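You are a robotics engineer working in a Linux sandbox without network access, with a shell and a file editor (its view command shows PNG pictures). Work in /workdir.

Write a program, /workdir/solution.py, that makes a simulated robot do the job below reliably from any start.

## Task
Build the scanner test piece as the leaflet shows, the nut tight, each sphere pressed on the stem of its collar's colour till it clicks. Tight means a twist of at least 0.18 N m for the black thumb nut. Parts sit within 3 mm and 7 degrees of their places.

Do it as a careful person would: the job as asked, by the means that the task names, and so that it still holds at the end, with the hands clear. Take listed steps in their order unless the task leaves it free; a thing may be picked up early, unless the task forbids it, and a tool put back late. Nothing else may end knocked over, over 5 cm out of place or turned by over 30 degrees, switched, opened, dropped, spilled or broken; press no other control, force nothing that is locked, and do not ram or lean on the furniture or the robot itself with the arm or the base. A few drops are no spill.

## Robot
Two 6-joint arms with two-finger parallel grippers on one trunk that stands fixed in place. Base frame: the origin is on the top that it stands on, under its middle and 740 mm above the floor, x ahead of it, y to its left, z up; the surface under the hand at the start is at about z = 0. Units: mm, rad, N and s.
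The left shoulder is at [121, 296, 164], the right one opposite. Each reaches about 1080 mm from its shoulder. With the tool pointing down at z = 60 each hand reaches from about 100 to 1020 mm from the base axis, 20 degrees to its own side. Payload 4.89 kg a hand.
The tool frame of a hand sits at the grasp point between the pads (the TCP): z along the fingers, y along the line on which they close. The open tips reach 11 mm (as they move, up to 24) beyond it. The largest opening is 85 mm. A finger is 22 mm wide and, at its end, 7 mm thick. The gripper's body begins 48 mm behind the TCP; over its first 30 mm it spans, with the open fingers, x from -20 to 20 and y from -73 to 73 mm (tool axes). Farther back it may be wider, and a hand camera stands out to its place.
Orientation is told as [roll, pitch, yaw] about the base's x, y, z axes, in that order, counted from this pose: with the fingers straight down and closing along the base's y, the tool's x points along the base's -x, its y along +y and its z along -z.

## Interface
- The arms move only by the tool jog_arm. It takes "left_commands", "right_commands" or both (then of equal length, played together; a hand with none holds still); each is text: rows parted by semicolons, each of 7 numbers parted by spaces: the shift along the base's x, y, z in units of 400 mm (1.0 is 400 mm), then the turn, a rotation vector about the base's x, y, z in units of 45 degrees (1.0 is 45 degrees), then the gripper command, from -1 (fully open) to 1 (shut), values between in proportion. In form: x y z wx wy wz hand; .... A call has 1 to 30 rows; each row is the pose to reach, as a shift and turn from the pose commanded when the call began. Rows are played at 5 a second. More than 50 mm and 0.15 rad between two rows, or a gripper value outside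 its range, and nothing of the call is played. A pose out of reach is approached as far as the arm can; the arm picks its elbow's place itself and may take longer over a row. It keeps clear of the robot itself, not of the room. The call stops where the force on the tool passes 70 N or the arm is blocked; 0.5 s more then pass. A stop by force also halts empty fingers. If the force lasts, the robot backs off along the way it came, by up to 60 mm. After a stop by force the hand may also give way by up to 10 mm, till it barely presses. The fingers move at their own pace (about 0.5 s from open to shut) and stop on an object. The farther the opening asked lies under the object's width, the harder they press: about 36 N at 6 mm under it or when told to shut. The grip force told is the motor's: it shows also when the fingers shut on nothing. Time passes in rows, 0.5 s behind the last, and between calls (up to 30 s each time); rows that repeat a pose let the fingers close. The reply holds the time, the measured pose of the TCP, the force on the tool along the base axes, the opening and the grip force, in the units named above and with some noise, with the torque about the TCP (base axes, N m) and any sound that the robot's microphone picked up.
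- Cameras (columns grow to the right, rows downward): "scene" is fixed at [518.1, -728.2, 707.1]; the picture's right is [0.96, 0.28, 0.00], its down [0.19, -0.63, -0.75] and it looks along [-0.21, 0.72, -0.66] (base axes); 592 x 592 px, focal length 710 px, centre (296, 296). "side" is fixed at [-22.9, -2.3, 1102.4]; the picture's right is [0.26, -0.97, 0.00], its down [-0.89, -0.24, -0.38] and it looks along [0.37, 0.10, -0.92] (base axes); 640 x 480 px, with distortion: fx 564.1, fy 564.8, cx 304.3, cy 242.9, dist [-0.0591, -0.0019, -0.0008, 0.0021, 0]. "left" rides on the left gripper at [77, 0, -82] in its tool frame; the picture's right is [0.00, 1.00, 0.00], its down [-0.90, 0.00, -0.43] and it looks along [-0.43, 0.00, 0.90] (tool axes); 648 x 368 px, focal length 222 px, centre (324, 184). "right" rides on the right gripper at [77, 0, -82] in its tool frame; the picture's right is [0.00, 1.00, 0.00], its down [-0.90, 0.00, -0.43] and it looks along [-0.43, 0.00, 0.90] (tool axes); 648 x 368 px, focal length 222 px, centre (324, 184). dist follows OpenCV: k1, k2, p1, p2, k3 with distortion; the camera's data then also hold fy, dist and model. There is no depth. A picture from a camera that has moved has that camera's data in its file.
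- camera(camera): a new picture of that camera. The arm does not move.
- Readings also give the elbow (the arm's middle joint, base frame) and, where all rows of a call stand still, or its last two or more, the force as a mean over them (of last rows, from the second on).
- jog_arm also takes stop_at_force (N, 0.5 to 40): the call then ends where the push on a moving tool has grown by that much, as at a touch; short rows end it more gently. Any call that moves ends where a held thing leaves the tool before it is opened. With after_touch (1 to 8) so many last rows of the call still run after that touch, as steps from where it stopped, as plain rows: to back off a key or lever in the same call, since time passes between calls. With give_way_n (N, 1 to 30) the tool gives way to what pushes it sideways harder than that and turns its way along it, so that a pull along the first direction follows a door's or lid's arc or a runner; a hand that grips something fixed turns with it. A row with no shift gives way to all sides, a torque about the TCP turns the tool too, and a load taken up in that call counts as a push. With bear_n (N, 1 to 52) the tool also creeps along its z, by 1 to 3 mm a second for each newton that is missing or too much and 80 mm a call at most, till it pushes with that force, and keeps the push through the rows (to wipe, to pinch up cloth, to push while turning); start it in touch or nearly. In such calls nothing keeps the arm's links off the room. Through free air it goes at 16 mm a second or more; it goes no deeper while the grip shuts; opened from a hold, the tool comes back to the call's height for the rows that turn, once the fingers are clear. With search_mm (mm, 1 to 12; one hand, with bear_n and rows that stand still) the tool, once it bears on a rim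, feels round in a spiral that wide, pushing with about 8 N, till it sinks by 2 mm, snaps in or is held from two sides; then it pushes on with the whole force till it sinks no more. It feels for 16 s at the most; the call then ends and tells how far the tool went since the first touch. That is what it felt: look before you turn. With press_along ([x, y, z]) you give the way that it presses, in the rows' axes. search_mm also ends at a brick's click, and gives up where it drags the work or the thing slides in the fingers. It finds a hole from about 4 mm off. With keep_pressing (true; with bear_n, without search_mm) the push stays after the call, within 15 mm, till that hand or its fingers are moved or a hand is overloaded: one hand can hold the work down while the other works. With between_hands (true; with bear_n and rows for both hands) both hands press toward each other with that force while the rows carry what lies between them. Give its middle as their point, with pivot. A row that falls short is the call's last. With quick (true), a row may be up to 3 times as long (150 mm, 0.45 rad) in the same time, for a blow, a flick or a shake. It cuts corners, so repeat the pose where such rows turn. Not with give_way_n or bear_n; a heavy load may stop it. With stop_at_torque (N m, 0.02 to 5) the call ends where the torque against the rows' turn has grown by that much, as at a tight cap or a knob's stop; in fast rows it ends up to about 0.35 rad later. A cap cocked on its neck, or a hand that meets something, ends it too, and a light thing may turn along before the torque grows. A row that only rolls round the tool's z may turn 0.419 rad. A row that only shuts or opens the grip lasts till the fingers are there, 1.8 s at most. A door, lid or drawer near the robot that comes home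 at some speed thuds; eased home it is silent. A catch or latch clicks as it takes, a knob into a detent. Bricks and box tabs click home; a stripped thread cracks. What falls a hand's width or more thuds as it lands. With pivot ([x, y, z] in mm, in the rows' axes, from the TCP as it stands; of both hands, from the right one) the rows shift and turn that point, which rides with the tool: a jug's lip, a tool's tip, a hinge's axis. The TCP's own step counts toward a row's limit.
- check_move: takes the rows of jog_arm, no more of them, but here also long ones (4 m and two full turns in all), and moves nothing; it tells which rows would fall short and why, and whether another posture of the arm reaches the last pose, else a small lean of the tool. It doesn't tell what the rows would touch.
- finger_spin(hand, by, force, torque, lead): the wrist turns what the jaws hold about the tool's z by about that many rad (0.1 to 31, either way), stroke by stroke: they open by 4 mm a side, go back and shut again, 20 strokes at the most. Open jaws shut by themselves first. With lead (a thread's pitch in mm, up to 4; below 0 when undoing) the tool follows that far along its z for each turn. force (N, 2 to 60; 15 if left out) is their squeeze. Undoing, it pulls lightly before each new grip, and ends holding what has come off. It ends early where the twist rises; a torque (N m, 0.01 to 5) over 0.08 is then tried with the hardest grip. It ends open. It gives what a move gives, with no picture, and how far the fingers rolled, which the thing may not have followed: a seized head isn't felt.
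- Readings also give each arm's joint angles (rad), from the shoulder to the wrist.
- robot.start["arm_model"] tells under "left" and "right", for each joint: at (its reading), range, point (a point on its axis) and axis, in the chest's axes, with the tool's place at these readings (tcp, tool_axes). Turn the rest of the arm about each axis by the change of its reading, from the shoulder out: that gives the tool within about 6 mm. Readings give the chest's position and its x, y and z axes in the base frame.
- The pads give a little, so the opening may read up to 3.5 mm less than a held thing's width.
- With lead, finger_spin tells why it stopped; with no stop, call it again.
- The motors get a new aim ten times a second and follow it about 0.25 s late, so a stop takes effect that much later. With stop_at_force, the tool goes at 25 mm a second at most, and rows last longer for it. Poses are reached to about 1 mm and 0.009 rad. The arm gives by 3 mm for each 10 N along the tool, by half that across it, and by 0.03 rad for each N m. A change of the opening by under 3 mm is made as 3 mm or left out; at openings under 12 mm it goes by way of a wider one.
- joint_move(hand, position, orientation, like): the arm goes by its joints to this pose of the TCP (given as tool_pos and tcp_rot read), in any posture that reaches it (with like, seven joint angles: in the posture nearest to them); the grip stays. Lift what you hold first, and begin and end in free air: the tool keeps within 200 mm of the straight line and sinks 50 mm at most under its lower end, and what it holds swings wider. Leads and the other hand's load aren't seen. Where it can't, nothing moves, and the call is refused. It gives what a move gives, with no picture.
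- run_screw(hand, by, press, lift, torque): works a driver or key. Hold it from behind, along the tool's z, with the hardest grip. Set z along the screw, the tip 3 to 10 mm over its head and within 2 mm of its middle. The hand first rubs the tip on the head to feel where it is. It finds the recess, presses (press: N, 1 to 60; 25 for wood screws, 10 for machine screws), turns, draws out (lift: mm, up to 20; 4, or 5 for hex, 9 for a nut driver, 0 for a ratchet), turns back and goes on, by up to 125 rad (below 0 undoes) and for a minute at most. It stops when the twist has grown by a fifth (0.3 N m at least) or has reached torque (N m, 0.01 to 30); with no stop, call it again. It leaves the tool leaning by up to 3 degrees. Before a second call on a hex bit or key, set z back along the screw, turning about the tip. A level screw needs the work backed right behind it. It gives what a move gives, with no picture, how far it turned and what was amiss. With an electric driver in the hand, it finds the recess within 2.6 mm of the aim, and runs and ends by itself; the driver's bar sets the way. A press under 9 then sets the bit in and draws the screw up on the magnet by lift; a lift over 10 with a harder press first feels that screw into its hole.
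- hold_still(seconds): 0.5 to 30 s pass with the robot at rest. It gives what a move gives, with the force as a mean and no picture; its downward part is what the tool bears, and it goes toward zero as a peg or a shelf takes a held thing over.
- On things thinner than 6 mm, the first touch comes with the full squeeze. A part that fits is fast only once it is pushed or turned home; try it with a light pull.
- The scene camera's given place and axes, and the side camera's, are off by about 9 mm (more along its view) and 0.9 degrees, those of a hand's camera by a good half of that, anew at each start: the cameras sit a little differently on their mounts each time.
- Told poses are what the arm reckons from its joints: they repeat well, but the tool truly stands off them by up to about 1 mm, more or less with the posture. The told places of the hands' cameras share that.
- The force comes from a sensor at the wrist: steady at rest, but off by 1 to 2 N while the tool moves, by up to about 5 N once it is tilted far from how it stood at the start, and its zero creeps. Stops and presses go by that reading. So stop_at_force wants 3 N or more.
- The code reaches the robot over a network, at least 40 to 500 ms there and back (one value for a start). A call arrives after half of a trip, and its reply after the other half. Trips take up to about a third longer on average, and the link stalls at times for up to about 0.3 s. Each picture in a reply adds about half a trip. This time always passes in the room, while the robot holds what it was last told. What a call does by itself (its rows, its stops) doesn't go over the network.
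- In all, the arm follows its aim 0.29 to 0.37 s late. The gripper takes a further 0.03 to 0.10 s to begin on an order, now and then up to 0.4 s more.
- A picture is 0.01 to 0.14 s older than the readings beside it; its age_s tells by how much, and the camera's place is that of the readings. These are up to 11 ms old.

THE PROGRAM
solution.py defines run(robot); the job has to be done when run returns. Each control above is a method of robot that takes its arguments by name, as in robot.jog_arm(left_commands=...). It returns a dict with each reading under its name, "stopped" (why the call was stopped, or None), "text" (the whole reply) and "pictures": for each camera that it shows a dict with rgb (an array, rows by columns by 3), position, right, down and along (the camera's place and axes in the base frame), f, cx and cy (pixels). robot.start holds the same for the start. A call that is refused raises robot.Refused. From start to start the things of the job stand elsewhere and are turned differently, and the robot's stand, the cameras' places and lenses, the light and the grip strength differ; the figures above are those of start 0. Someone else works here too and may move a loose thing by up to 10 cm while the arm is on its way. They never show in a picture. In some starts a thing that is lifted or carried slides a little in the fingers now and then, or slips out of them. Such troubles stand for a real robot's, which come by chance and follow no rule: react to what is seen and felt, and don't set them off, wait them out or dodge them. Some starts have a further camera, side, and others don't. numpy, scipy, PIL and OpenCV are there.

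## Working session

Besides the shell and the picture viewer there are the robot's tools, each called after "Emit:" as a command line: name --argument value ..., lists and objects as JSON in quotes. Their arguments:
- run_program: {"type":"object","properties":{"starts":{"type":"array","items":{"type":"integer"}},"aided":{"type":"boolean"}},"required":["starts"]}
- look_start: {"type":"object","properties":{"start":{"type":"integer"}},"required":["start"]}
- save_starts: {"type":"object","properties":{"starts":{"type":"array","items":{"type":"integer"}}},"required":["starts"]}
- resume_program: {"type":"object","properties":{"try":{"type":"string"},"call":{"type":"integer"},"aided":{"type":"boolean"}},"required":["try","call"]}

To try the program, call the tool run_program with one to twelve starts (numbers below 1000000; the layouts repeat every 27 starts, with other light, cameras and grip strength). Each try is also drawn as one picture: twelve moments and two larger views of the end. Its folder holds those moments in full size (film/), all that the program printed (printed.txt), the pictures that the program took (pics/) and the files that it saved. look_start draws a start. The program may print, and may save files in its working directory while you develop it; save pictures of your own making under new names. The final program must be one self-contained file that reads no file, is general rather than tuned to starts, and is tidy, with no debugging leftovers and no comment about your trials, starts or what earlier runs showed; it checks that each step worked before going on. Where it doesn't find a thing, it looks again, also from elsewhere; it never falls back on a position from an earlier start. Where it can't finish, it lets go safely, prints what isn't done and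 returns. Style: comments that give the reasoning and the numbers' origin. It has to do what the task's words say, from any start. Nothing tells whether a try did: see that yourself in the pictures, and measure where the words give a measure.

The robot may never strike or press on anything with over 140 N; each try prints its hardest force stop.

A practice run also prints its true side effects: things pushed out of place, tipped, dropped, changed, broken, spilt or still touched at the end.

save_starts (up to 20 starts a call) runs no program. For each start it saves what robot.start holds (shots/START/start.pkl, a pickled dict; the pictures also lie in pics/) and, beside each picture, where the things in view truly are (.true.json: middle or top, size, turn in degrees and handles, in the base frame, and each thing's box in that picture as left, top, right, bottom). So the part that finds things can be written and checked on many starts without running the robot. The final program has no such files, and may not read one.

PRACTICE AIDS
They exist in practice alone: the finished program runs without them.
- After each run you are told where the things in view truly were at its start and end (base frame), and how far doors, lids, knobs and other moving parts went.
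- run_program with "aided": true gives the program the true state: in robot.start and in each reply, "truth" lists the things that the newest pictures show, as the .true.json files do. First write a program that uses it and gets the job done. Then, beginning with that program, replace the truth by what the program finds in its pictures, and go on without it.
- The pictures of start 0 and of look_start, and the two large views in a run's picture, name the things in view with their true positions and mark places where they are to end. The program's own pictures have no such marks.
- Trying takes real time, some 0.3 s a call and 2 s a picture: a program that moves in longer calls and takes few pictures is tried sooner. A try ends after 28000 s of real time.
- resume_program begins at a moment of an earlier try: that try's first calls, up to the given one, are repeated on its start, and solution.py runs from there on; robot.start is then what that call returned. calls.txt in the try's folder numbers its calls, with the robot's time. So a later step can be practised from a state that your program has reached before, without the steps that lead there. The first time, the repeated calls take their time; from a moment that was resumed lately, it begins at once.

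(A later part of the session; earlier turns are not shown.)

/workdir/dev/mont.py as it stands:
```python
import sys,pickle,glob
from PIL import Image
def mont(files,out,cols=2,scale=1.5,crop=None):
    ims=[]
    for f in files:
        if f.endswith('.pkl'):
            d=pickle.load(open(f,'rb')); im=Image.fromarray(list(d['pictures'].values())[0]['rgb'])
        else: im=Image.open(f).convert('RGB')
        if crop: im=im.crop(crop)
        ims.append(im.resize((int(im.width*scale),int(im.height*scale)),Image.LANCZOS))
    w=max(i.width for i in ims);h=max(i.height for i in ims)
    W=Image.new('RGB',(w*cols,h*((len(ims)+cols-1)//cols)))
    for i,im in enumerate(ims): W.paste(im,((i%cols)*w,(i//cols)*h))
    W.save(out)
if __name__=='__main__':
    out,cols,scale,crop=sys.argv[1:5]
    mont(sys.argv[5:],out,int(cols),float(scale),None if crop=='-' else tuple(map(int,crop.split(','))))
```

View /workdir/start0/pics/000_scene.png

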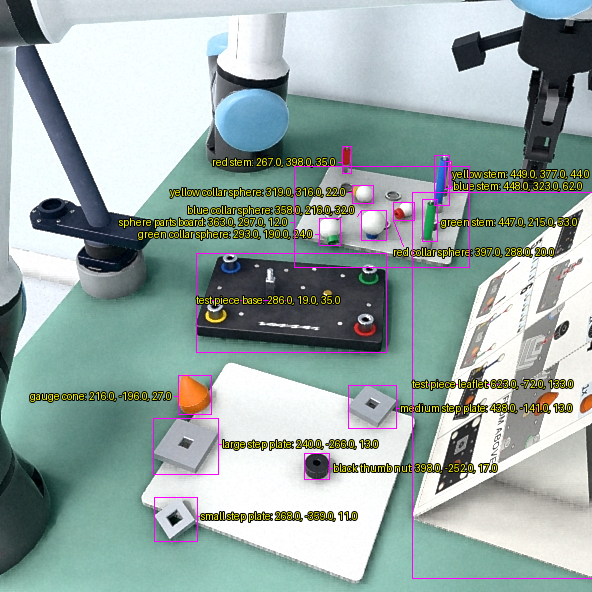

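View /workdir/start0/pics/000_side.png

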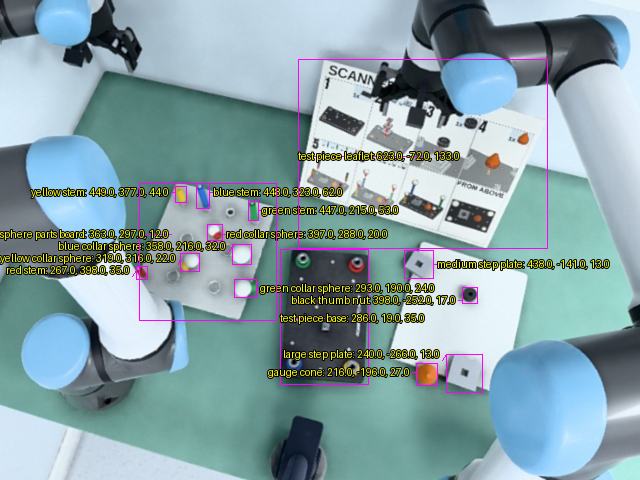

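```bash
cd /workdir && cat ov2.py && python3 ov2.py | head -80 && cat shots/0/pics/*scene.true.json | head -c 3000; cat dev/room.py
```

```text
import json,sys,pickle,glob
from PIL import Image
import numpy as np
T={}
for s in range(0,40):
    th={}
    for f in glob.glob(f'shots/{s}/pics/*.true.json'):
        for t in json.load(open(f))['things']: th[t['name']]=t
    T[s]=th
names=sorted({n for s in T for n in T[s]})
for n in names:
    print(n)
    print('  '+' | '.join(f"{s}:{int(T[s][n]['centre'][0])},{int(T[s][n]['centre'][1])},{int(T[s][n]['centre'][2])} y{int(T[s][n]['yaw'])} t{T[s][n]['tilt']}" for s in T if n in T[s] and s<30))
black thumb nut
  0:398,-252,17 y105 t0 | 1:433,-133,17 y-125 t0 | 2:227,-197,12 y157 t41 | 3:184,-150,17 y-134 t0 | 4:454,-293,17 y-78 t0 | 5:485,-365,13 y151 t45 | 6:331,-121,17 y-138 t0 | 7:277,-335,13 y-14 t44 | 8:179,-332,13 y-8 t43 | 9:277,-345,17 y-135 t0 | 10:351,-310,17 y-111 t0 | 11:304,-242,17 y167 t0 | 12:329,-225,17 y162 t0 | 13:324,-185,17 y-168 t0 | 14:315,-420,17 y-119 t0 | 15:308,-263,17 y53 t0 | 16:218,-154,17 y126 t0 | 17:429,-445,17 y-109 t0 | 18:231,-327,17 y15 t0 | 19:343,-258,17 y136 t0 | 20:452,-335,12 y106 t37 | 21:172,-304,13 y56 t44 | 22:174,-289,12 y168 t32 | 23:337,-312,17 y-101 t0 | 24:437,-320,17 y150 t0 | 25:226,-252,12 y97 t41 | 26:373,-341,17 y-82 t0 | 27:398,-252,17 y105 t0 | 28:433,-133,17 y-125 t0 | 29:227,-197,12 y157 t41
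blue collar sphere
  0:358,216,32 y-161 t0 | 1:265,318,32 y25 t0 | 2:303,284,32 y27 t0 | 3:191,536,18 y-4 t65 | 4:349,474,32 y100 t0 | 5:389,319,32 y18 t0 | 6:285,338,32 y-109 t0 | 7:324,314,32 y-110 t0 | 8:218,443,32 y145 t0 | 9:279,271,32 y8 t0 | 10:251,263,32 y-35 t0 | 11:272,94,20 y-169 t83 | 12:282,489,18 y73 t66 | 13:293,419,24 y123 t0 | 14:220,308,32 y140 t0 | 15:302,206,32 y-63 t0 | 16:227,387,32 y6 t0 | 17:331,135,32 y-178 t0 | 18:177,314,32 y-147 t0 | 19:335,205,32 y-140 t0 | 20:216,285,32 y-41 t0 | 21:207,144,32 y-59 t0 | 22:239,309,32 y-81 t0 | 23:269,268,32 y-53 t0 | 24:251,437,18 y-145 t65 | 25:344,158,32 y-65 t0 | 26:314,207,32 y179 t0 | 27:358,216,32 y-161 t0 | 28:265,318,32 y25 t0 | 29:303,284,32 y27 t0
blue stem
  0:448,323,62 y-91 t0 | 1:399,367,62 y-90 t0 | 2:449,317,62 y-90 t0 | 3:349,317,62 y-90 t0 | 4:433,434,62 y-86 t0 | 5:440,310,62 y-87 t0 | 6:449,420,62 y-94 t0 | 7:449,367,62 y-90 t0 | 8:399,367,62 y-90 t0 | 9:399,367,62 y-90 t0 | 10:439,302,62 y-90 t0 | 11:392,264,62 y-86 t0 | 12:449,267,62 y-90 t0 | 13:399,310,62 y-89 t0 | 14:403,225,62 y-89 t0 | 15:444,237,62 y-97 t0 | 16:399,317,62 y-90 t0 | 17:449,267,62 y-90 t0 | 18:385,323,62 y-89 t0 | 19:416,261,62 y-85 t0 | 20:399,215,62 y-87 t0 | 21:405,265,62 y-89 t0 | 22:377,335,62 y-91 t0 | 23:449,317,62 y-90 t0 | 24:434,222,62 y-91 t0 | 25:452,258,62 y-93 t0 | 26:449,315,62 y-94 t0 | 27:448,323,62 y-91 t0 | 28:399,367,62 y-90 t0 | 29:449,317,62 y-90 t0
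gauge cone
  0:216,-196,27 y-38 t17 | 1:170,-277,27 y-87 t16 | 2:273,-282,30 y37 t0 | 3:181,-338,30 y168 t0 | 4:353,-186,30 y-7 t0 | 5:294,-236,30 y25 t0 | 6:349,-212,30 y38 t0 | 7:345,-322,30 y85 t0 | 8:172,-249,27 y34 t15 | 9:196,-215,30 y-59 t0 | 10:231,-386,30 y-166 t0 | 11:217,-426,30 y6 t0 | 12:336,-389,30 y45 t0 | 13:173,-249,28 y42 t21 | 14:422,-394,30 y17 t0 | 15:361,-497,27 y-138 t18 | 16:450,-375,27 y18 t18 | 17:267,-366,30 y30 t0 | 18:301,-351,30 y-40 t0 | 19:452,-293,30 y-63 t0 | 20:368,-460,30 y-135 t0 | 21:216,-409,30 y-60 t0 | 22:430,-327,30 y-109 t0 | 23:254,-376,30 y31 t0 | 24:217,-416,27 y-62 t15 | 25:480,-441,30 y-147 t0 | 26:426,-359,30 y-84 t0 | 27:216,-196,27 y-38 t17 | 28:170,-277,27 y-87 t16 | 29:273,-282,30 y37 t0
gauge parts board
  2:364,-270,4 y-90 t0 | 5:355,-263,4 y-94 t0 | 7:364,-209,4 y-87 t0 | 10:356,-296,4 y-95 t0 | 16:313,-264,4 y-92 t0 | 18:319,-269,4 y-92 t0 | 20:314,-370,4 y-90 t0 | 22:313,-272,4 y-86 t0 | 26:359,-276,4 y-86 t0 | 27:356,-243,4 y-94 t0 | 28:314,-220,4 y-90 t0
green collar sphere
  0:293,190,24 y-57 t59 | 1:429,325,25 y179 t84 | 2:303,422,16 y84 t70 | 3:280,385,24 y-98 t70 | 4:401,304,24 y84 t70 | 5:245,157,23 y-71 t40 | 6:400,370,24 y-29 t70 | 7:411,246,24 y17 t70 | 8:520,449,16 y-147 t69 | 9:347,371,24 y-160 t70 | 10:500,361,16 y-96 t70 | 11:189,328,24 y152 t69 | 12:350,140,24 y-106 t70 | 13:355,313,24 y-28 t70 | 14:268,215,24 y-160 t70 | 15:366,241,25 y82 t80 | 16:352,242,24 y-144 t70 | 17:257,171,24 y19 t70 | 18:270,256,24 y59 t70 | 19:335,330,24 y-100 t70 | 20:225,103,24 y139 t69 | 21:496,283,16 y-156 t70 | 22:260,248,24 y-4 t70 | 23:253,364,24 y-98 t70 | 24:260,109,24 y-10 t70 | 25:399,221,24 y-31 t70 | 26:485,269,24 y-93 t70 | 27:293,190,24 y-57 t59 | 28:429,325,25 y179 t84 | 29:303,422,16 y84 t70
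green stem
  0:447,215,53 y-91 t0 | 1:399,259,53 y-90 t0 | 2:449,209,53 y-90 t0 | 3:349,209,53 y-90 t0 | 4:440,326,53 y-86 t0 | 5:444,202,53 y-87 t0 | 6:441,312,53 y-94 t0 | 7:449,259,53 y-90 t0 | 8:399,259,53 y-90 t0 | 9:399,259,53 y-90 t0 | 10:439,194,53 y-90 t0 | 11:399,156,53 y-86 t0 | 12:449,159,53 y-90 t0 | 13:401,202,53 y-89 t0 | 14:405,117,53 y-89 t0 | 15:430,130,53 y-97 t0 | 16:399,209,53 y-90 t0 | 17:449,159,53 y-90 t0 | 18:387,215,53 y-89 t0 | 19:425,153,53 y-85 t0 | 20:404,108,53 y-87 t0 | 21:406,157,53 y-89 t0 | 22:376,227,53 y-91 t0 | 23:449,209,53 y-90 t0 | 24:433,114,53 y-91 t0 | 25:446,150,53 y-93 t0 | 26:442,207,53 y-94 t0 | 27:447,215,53 y-91 t0 | 28:399,259,53 y-90 t0 | 29:449,209,53 y-90 t0
large step plate
  0:240,-266,13 y-6 t0 | 1:337,-288,13 y-174 t0 | 2:444,-229,13 y48 t0 | 3:255,-343,13 y-10 t0 | 4:293,-265,13 y-154 t0 | 5:504,-272,10 y-142 t8 | 6:466,-287,12 y-16 t13 | 7:480,-300,13 y-114 t0 | 8:452,-325,11 y179 t13 | 9:352,-297,13 y-109 t0 | 10:468,-329,13 y-165 t0 | 11:412,-366,13 y147 t0 | 12:397,-236,13 y164 t0 | 13:379,-271,13 y171 t0 | 14:379,-489,12 y21 t11 | 15:468,-421,13 y-66 t0 | 16:251,-234,13 y156 t0 | 17:437,-360,13 y82 t0 | 18:403,-344,13 y-78 t0 | 19:260,-278,13 y-61 t0 | 20:225,-313,13 y161 t0 | 21:341,-250,13 y47 t0 | 22:345,-178,13 y147 t0 | 23:419,-375,13 y-106 t0 | 24:324,-376,13 y-27 t0 | 25:392,-298,13 y7 t0 | 26:234,-263,13 y-172 t0 | 27:240,-266,13 y-6 t0 | 28:337,-288,13 y-174 t0 | 29:444,-229,13 y48 t0
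medium step plate
  0:438,-141,13 y161 t0 | 1:234,-115,13 y159 t0 | 2:453,-380,13 y129 t0 | 3:263,-232,13 y-112 t0 | 4:369,-274,13 y15 t0 | 5:246,-397,9 y100 t10 | 6:259,-161,13 y82 t0 | 7:342,-256,13 y85 t0 | 8:218,-147,13 y0 t0 | 9:193,-304,13 y13 t0 | 10:273,-299,13 y-80 t0 | 11:280,-405,13 y72 t0 | 12:258,-281,13 y29 t0 | 13:256,-373,12 y23 t15 | 14:211,-329,13 y-129 t0 | 15:424,-278,13 y51 t0 | 16:193,-380,11 y-18 t14 | 17:373,-257,13 y-101 t0 | 18:292,-190,13 y-115 t0 | 19:486,-447,11 y1 t16 | 20:317,-309,13 y-18 t0 | 21:297,-375,13 y142 t0 | 22:208,-369,13 y76 t0 | 23:303,-164,13 y-139 t0 | 24:235,-329,13 y-178 t0 | 25:302,-239,13 y8 t0 | 26:432,-245,13 y2 t0 | 27:438,-141,13 y161 t0 | 28:234,-115,13 y159 t0 | 29:453,-380,13 y129 t0
red collar sphere
  0:397,288,20 y-129 t81 | 1:208,285,20 y128 t81 | 2:486,265,20 y-138 t81 | 3:147,225,20 y85 t81 | 4:418,217,12 y-155 t81 | 5:408,205,20 y105 t81 | 6:329,500,20 y-56 t81 | 7:234,212,14 y-106 t105 | 8:283,335,20 y90 t81 | 9:535,301,12 y80 t79 | 10:233,378,20 y-150 t78 | 11:264,324,20 y117 t81 | 12:309,204,20 y-26 t79 | 13:66,287,12 y-55 t81 | 14:210,144,20 y-132 t81 | 15:396,174,20 y166 t81 | 16:523,434,12 y-72 t79 | 17:237,286,20 y-90 t81 | 18:196,251,21 y169 t97 | 19:267,321,20 y87 t81 | 20:434,174,20 y-29 t80 | 21:334,423,12 y35 t81 | 22:216,398,20 y83 t81 | 23:375,200,20 y166 t81 | 24:367,122,20 y57 t88 | 25:411,158,20 y-8 t81 | 26:458,99,12 y-85 t81 | 27:397,288,20 y-129 t81 | 28:208,285,20 y128 t81 | 29:486,265,20 y-138 t81
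red stem
  0:267,398,35 y37 t0 | 1:217,445,35 y-166 t0 | 2:478,415,27 y-104 t0 | 3:227,207,35 y-51 t0 | 4:290,434,35 y121 t0 | 5:220,419,7 y21 t90 | 6:434,389,35 y-51 t0 | 7:467,211,27 y1 t0 | 8:191,252,35 y78 t0 | 9:306,428,35 y-119 t0 | 10:254,165,35 y-107 t0 | 11:328,156,35 y49 t0 | 12:318,108,7 y121 t90 | 13:420,235,35 y78 t0 | 14:368,200,35 y174 t0 | 15:462,110,35 y-177 t0 | 16:430,234,35 y-155 t0 | 17:377,346,35 y32 t0 | 18:415,257,35 y-175 t0 | 19:388,199,35 y-10 t0 | 20:304,81,35 y-134 t0 | 21:330,343,35 y-85 t0 | 22:313,419,35 y37 t0 | 23:236,213,35 y-143 t0 | 24:344,207,35 y-48 t0 | 25:346,230,35 y34 t0 | 26:196,346,8 y81 t90 | 27:267,398,35 y37 t0 | 28:217,445,35 y-166 t0 | 29:478,415,27 y-104 t0
small step plate
  0:268,-359,11 y-35 t16 | 1:450,-239,11 y143 t16 | 2:360,-364,13 y129 t0 | 3:364,-360,11 y61 t16 | 4:497,-218,10 y160 t15 | 5:338,-141,11 y-76 t18 | 6:399,-102,13 y115 t0 | 7:331,-163,13 y-119 t0 | 8:416,-265,13 y-76 t0 | 9:375,-137,13 y-134 t0 | 10:453,-193,13 y46 t0 | 11:429,-259,10 y29 t16 | 12:475,-228,13 y61 t0 | 13:248,-214,13 y150 t0 | 14:319,-289,13 y45 t0 | 15:236,-327,13 y49 t0 | 16:354,-304,13 y139 t0 | 17:240,-217,10 y-117 t13 | 18:204,-382,13 y18 t22 | 19:238,-390,13 y34 t21 | 20:384,-275,13 y176 t0 | 21:426,-236,13 y87 t0 | 22:409,-393,10 y-43 t13 | 23:498,-265,12 y-159 t19 | 24:441,-490,12 y-15 t21 | 25:483,-236,13 y-60 t0 | 26:343,-191,13 y2 t0 | 27:268,-359,11 y-35 t16 | 28:450,-239,11 y143 t16 | 29:360,-364,13 y129 t0
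sphere parts board
  0:363,297,12 y-91 t0 | 1:314,340,12 y-90 t0 | 3:264,290,12 y-90 t0 | 4:350,402,12 y-86 t0 | 6:362,399,12 y-94 t0 | 8:314,340,12 y-90 t0 | 9:314,340,12 y-90 t0 | 11:309,232,12 y-86 t0 | 12:364,240,12 y-90 t0 | 13:314,282,12 y-89 t0 | 14:318,197,12 y-89 t0 | 15:356,221,12 y-97 t0 | 17:364,240,12 y-90 t0 | 19:333,227,12 y-85 t0 | 21:320,237,12 y-89 t0 | 23:364,290,12 y-90 t0 | 24:349,195,12 y-91 t0 | 25:366,236,12 y-93 t0 | 29:364,290,12 y-90 t0
test piece base
  0:286,19,35 y10 t0 | 1:325,69,35 y-91 t0 | 2:292,9,35 y-144 t0 | 3:252,30,35 y-25 t0 | 4:310,94,35 y-28 t0 | 5:279,6,35 y-8 t0 | 6:335,109,35 y-112 t0 | 7:344,64,35 y-178 t0 | 8:221,65,35 y-106 t0 | 9:270,84,35 y164 t0 | 10:303,6,35 y-155 t0 | 11:220,-42,35 y7 t0 | 12:359,-40,35 y-90 t0 | 13:311,-20,35 y-3 t0 | 14:365,-84,35 y90 t0 | 15:349,-80,35 y-94 t0 | 16:234,-27,35 y-3 t0 | 17:329,-35,35 y18 t0 | 18:295,21,35 y-159 t0 | 19:305,-35,35 y19 t0 | 20:284,-94,35 y149 t0 | 21:289,-19,35 y-176 t0 | 22:243,1,35 y-11 t0 | 23:302,-5,35 y178 t0 | 24:305,-98,35 y24 t0 | 25:382,-44,35 y97 t0 | 26:337,-5,35 y3 t0 | 27:286,19,35 y10 t0 | 28:325,69,35 y-91 t0 | 29:292,9,35 y-144 t0
test piece leaflet
  0:623,-72,133 y-94 t0 | 1:578,47,133 y-91 t0 | 2:607,3,133 y-90 t0 | 3:526,-2,133 y-91 t0 | 4:615,146,133 y-90 t0 | 5:608,99,133 y-91 t0 | 6:628,76,133 y-88 t0 | 7:613,12,133 y-89 t0 | 8:563,-36,133 y-90 t0 | 9:569,23,133 y-92 t0 | 10:616,87,133 y-90 t0 | 11:570,-25,133 y-90 t0 | 12:610,-29,133 y-90 t0 | 13:568,24,133 y-88 t0 | 14:569,-119,133 y-91 t0 | 15:626,-120,133 y-90 t0 | 16:571,31,133 y-92 t0 | 17:627,-58,133 y-89 t0 | 18:577,20,133 y-92 t0 | 19:621,-91,133 y-92 t0 | 20:564,-90,133 y-90 t0 | 21:580,-48,133 y-92 t0 | 22:569,26,133 y-89 t0 | 23:608,62,133 y-90 t0 | 24:616,-29,133 y-89 t0 | 25:626,-11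,133 y-89 t0 | 26:619,-12,133 y-92 t0 | 27:623,-72,133 y-94 t0 | 28:578,47,133 y-91 t0 | 29:607,3,133 y-90 t0
yellow collar sphere
  0:319,316,22 y143 t75 | 1:392,537,14 y136 t75 | 2:350,180,22 y-174 t75 | 3:517,334,14 y-35 t74 | 4:474,430,22 y-99 t75 | 5:339,212,22 y-44 t75 | 6:276,487,22 y143 t75 | 7:242,477,14 y40 t75 | 8:263,279,22 y-42 t75 | 9:383,477,14 y26 t75 | 10:413,298,22 y-31 t74 | 11:332,326,22 y-135 t75 | 12:317,280,22 y117 t75 | 13:252,213,22 y-108 t74 | 14:274,171,22 y85 t75 | 15:428,314,22 y127 t75 | 16:292,193,22 y171 t75 | 17:314,269,22 y131 t75 | 18:216,388,22 y71 t75 | 19:289,274,22 y123 t75 | 20:366,149,22 y165 t75 | 21:303,238,22 y-120 t75 | 22:409,502,14 y-100 t75 | 23:357,482,14 y-88 t75 | 24:499,-21,14 y-5 t74 | 25:276,328,22 y-135 t75 | 26:300,293,22 y32 t75 | 27:319,316,22 y143 t75 | 28:392,537,14 y136 t75 | 29:350,180,22 y-174 t75
yellow stem
  0:449,377,44 y-91 t0 | 1:399,421,44 y-90 t0 | 2:449,371,44 y-90 t0 | 3:349,371,44 y-90 t0 | 4:430,488,44 y-86 t0 | 5:437,364,44 y-87 t0 | 6:453,474,44 y-94 t0 | 7:449,421,44 y-90 t0 | 8:399,421,44 y-90 t0 | 9:399,421,44 y-90 t0 | 10:439,356,44 y-90 t0 | 11:389,318,44 y-86 t0 | 12:449,321,44 y-90 t0 | 13:398,364,44 y-89 t0 | 14:402,279,44 y-89 t0 | 15:451,290,44 y-97 t0 | 16:399,371,44 y-90 t0 | 17:449,321,44 y-90 t0 | 18:383,377,44 y-89 t0 | 19:412,315,44 y-85 t0 | 20:396,269,44 y-87 t0 | 21:404,319,44 y-89 t0 | 22:378,389,44 y-91 t0 | 23:449,371,44 y-90 t0 | 24:435,276,44 y-91 t0 | 25:455,312,44 y-93 t0 | 26:452,369,44 y-94 t0 | 27:449,377,44 y-91 t0 | 28:399,421,44 y-90 t0 | 29:449,371,44 y-90 t0
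{"time_s": 0.0, "things": [{"name": "test piece base", "centre": [286.0, 19.0, 35.0], "size": [260.0, 160.0, 69.0], "yaw": 10.0, "tilt": 0, "foot_top_z": [0.0, 69.0], "box": [196, 253, 386, 352]}, {"name": "red stem", "centre": [267.0, 398.0, 35.0], "size": [15.0, 15.0, 54.0], "yaw": 37.0, "tilt": 0, "foot_top_z": [8.0, 62.0], "box": [342, 146, 351, 173]}, {"name": "yellow stem", "centre": [449.0, 377.0, 44.0], "size": [15.0, 15.0, 72.0], "yaw": -91.0, "tilt": 0, "foot_top_z": [8.0, 80.0], "box": [445, 161, 451, 188]}, {"name": "green stem", "centre": [447.0, 215.0, 53.0], "size": [15.0, 15.0, 90.0], "yaw": -91.0, "tilt": 0, "foot_top_z": [8.0, 98.0], "box": [422, 199, 437, 241]}, {"name": "blue stem", "centre": [448.0, 323.0, 62.0], "size": [15.0, 15.0, 108.0], "yaw": -91.0, "tilt": 0, "foot_top_z": [8.0, 116.0], "box": [434, 155, 449, 205]}, {"name": "large step plate", "centre": [240.0, -266.0, 13.0], "size": [56.0, 56.0, 10.0], "yaw": -6.0, "tilt": 0, "foot_top_z": [8.0, 18.0], "box": [153, 418, 218, 474]}, {"name": "medium step plate", "centre": [438.0, -141.0, 13.0], "size": [44.0, 44.0, 10.0], "yaw": 161.0, "tilt": 0, "foot_top_z": [8.0, 18.0], "box": [348, 385, 396, 428]}, {"name": "small step plate", "centre": [268.0, -359.0, 11.0], "size": [32.0, 32.0, 10.0], "yaw": -35.0, "tilt": 16, "foot_top_z": [0.0, 22.0], "box": [154, 497, 197, 541]}, {"name": "gauge cone", "centre": [216.0, -196.0, 27.0], "size": [40.0, 40.0, 44.0], "yaw": -38.0, "tilt": 17, "foot_top_z": [-2.0, 56.0], "box": [178, 375, 211, 414]}, {"name": "red collar sphere", "centre": [397.0, 288.0, 20.0], "size": [25.0, 25.0, 33.0], "yaw": -129.0, "tilt": 81, "foot_top_z": [5.0, 35.0], "box": [393, 202, 414, 220]}, {"name": "yellow collar sphere", "centre": [319.0, 316.0, 22.0], "size": [30.0, 30.0,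 38.0], "yaw": 143.0, "tilt": 75, "foot_top_z": [3.0, 41.0], "box": [352, 185, 373, 203]}, {"name": "green collar sphere", "centre": [293.0, 190.0, 24.0], "size": [35.0, 35.0, 43.0], "yaw": -57.0, "tilt": 59, "foot_top_z": [-3.0, 50.0], "box": [319, 218, 340, 245]}, {"name": "blue collar sphere", "centre": [358.0, 216.0, 32.0], "size": [40.0, 40.0, 48.0], "yaw": -161.0, "tilt": 0, "foot_top_z": [8.0, 56.0], "box": [361, 210, 386, 240]}, {"name": "black thumb nut", "centre": [398.0, -252.0, 17.0], "size": [28.0, 28.0, 17.0], "yaw": 105.0, "tilt": 0, "foot_top_z": [8.0, 25.0], "box": [304, 453, 329, 479]}, {"name": "test piece leaflet", "centre": [623.0, -72.0, 133.0], "size": [420.0, 193.0, 265.0], "yaw": -94.0, "tilt": 0, "foot_top_z": [0.0, 265.0], "box": [412, 192, 592, 578]}, {"name": "sphere parts board", "centre": [363.0, 297.0, 12.0], "size": [230.0, 260.0, 24.0], "yaw": -91.0, "tilt": 0, "foot_top_z": [0.0, 24.0], "box": [294, 166, 469, 267]}]}import pickle,numpy as np,cv2,json
ims=[]
for s,c in ((14,'side'),(14,'scene')):
    P=pickle.load(open(f'/workdir/shots/{s}/start.pkl','rb'))['pictures'][c]; im=cv2.resize(P['rgb'],None,fx=1.3,fy=1.3)
    def pr(X):
        d=np.array(X,float)-P['position']; return (int(1.3*(P['cx']+P['f']*(d@P['right'])/(d@P['along']))),int(1.3*(P['cy']+P['f']*(d@P['down'])/(d@P['along']))))
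    for a,b,col in [([690,-700,0],[690,700,0],(255,0,0)),([690,-700,700],[690,700,700],(255,0,0)),([690,-700,800],[690,700,800],(0,0,255)),([430,-700,800],[430,700,800],(0,0,255)),([0,0,100],[-230,0,850],(255,0,0))]:
        a=np.array(a,float);b=np.array(b,float)
        while (a-P['position'])@P['along']<100: a=b+(a-b)*.9
        cv2.line(im,pr(a),pr(b),col,1)
    ims.append(im[:624])
cv2.imwrite('/workdir/v/a.png',np.hstack(ims)[:,:,::-1])
```

```bash
cd /workdir && python3 dev/mont.py v/a.png 2 1.4 - runs/004_start0/v00.pkl runs/004_start0/v03.pkl runs/004_start0/v08.pkl runs/004_start0/v09.pkl runs/004_start0/v10.pkl runs/004_start0/v11.pkl && python3 dev/mont.py v/b.png 2 1.4 - runs/006_start26/s0.pkl runs/006_start26/s1.pkl runs/006_start26/s2.pkl runs/006_start26/s3.pkl runs/006_start26/s5.pkl runs/006_start26/s6.pkl; cat dev/ba0.py
```

```text
import pickle,numpy as np,cv2
from scipy.optimize import least_squares
from scipy.spatial.transform import Rotation as Rot
V=[]
for i in range(8):
    P=pickle.load(open(f'/workdir/runs/004_start0/v{i:02d}.pkl','rb'))['pictures']['right']
    V.append(P)
def cam(P,x):
    R=np.c_[P['right'],P['down'],P['along']]; u,_,vt=np.linalg.svd(R); R=u@vt
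    return P['position']+R@x[:3], R@Rot.from_rotvec(x[3:6]).as_matrix(), P['f']*(1+x[6])
def proj(P,x,X):
    c,R,f=cam(P,x); q=(np.atleast_2d(X)-c)@R
    return q[:,:2]/q[:,2:]*f+[P['cx']+x[7],P['cy']+x[8]]
def back(P,x,uv,z):
    c,R,f=cam(P,x); d=np.c_[(np.atleast_2d(uv)-[P['cx']+x[7],P['cy']+x[8]])/f,np.ones(len(np.atleast_2d(uv)))]@R.T
    return c+d*((z-c[2])/d[:,2:])
def cent(P,uv,r):
    g=P['rgb'].astype(float).mean(2)
    for it in range(4):
        u,v=np.round(uv).astype(int)
        if not(r<u<648-r-1 and r<v<368-r-1): return None
        w=g[v-r:v+r+1,u-r:u+r+1]; b=np.median(np.r_[w[0],w[-1],w[:,0],w[:,-1]])
        if w.max()-b<50: return None
        w=np.clip(w-b-0.2*(w.max()-b),0,0.6*(w.max()-b)); yy,xx=np.mgrid[-r:r+1,-r:r+1]
        uv=np.array([u+(w*xx).sum()/w.sum(),v+(w*yy).sum()/w.sum()])
    return uv if w[[0,-1]].sum()+w[:,[0,-1]].sum()==0 else None
d0=np.array([(408,176),(317,250),(511,257),(503,338),(437,391),(517,412),(500,490),(314,497),(392,564)])/2+[124,0]
x=np.zeros(9); X=back(V[0],x,d0,18.)
for rad in (10,9,8):
    obs=[]
    for i,P in enumerate(V):
        for j,uv in enumerate(proj(P,x,X)):
            c=cent(P,uv,rad if i not in(0,7) else 6)
            if c is not None: obs.append((i,j,c))
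    def res(p):
        Xs=np.c_[p[9:27].reshape(9,2),np.full(9,p[27])]
        return np.concatenate([proj(V[i],p[:9],Xs[j])[0]-c for i,j,c in obs])
    s=least_squares(res,np.r_[x,X[:,:2].ravel(),X[0,2]],loss='soft_l1',f_scale=0.3,x_scale='jac')
    x=s.x[:9]; X=np.c_[s.x[9:27].reshape(9,2),np.full(9,s.x[27])]
    r=res(s.x).reshape(-1,2)
    print(len(obs),np.round(x,4),X[0,2],np.sqrt((r**2).mean()))
for i in range(8): 
    m=[k for k,o in enumerate(obs) if o[0]==i]; print(i,len(m),np.round(r[m].mean(0),2),np.round(r[m].std(0),2))
def tob(X,c=(286,19),yaw=10):
    return (X-[c[0],c[1],0])@Rot.from_euler('z',yaw,degrees=True).as_matrix()
print(np.round(tob(X),2))
pickle.dump((x,X),open('/workdir/dev/ba0.pkl','wb'))
```

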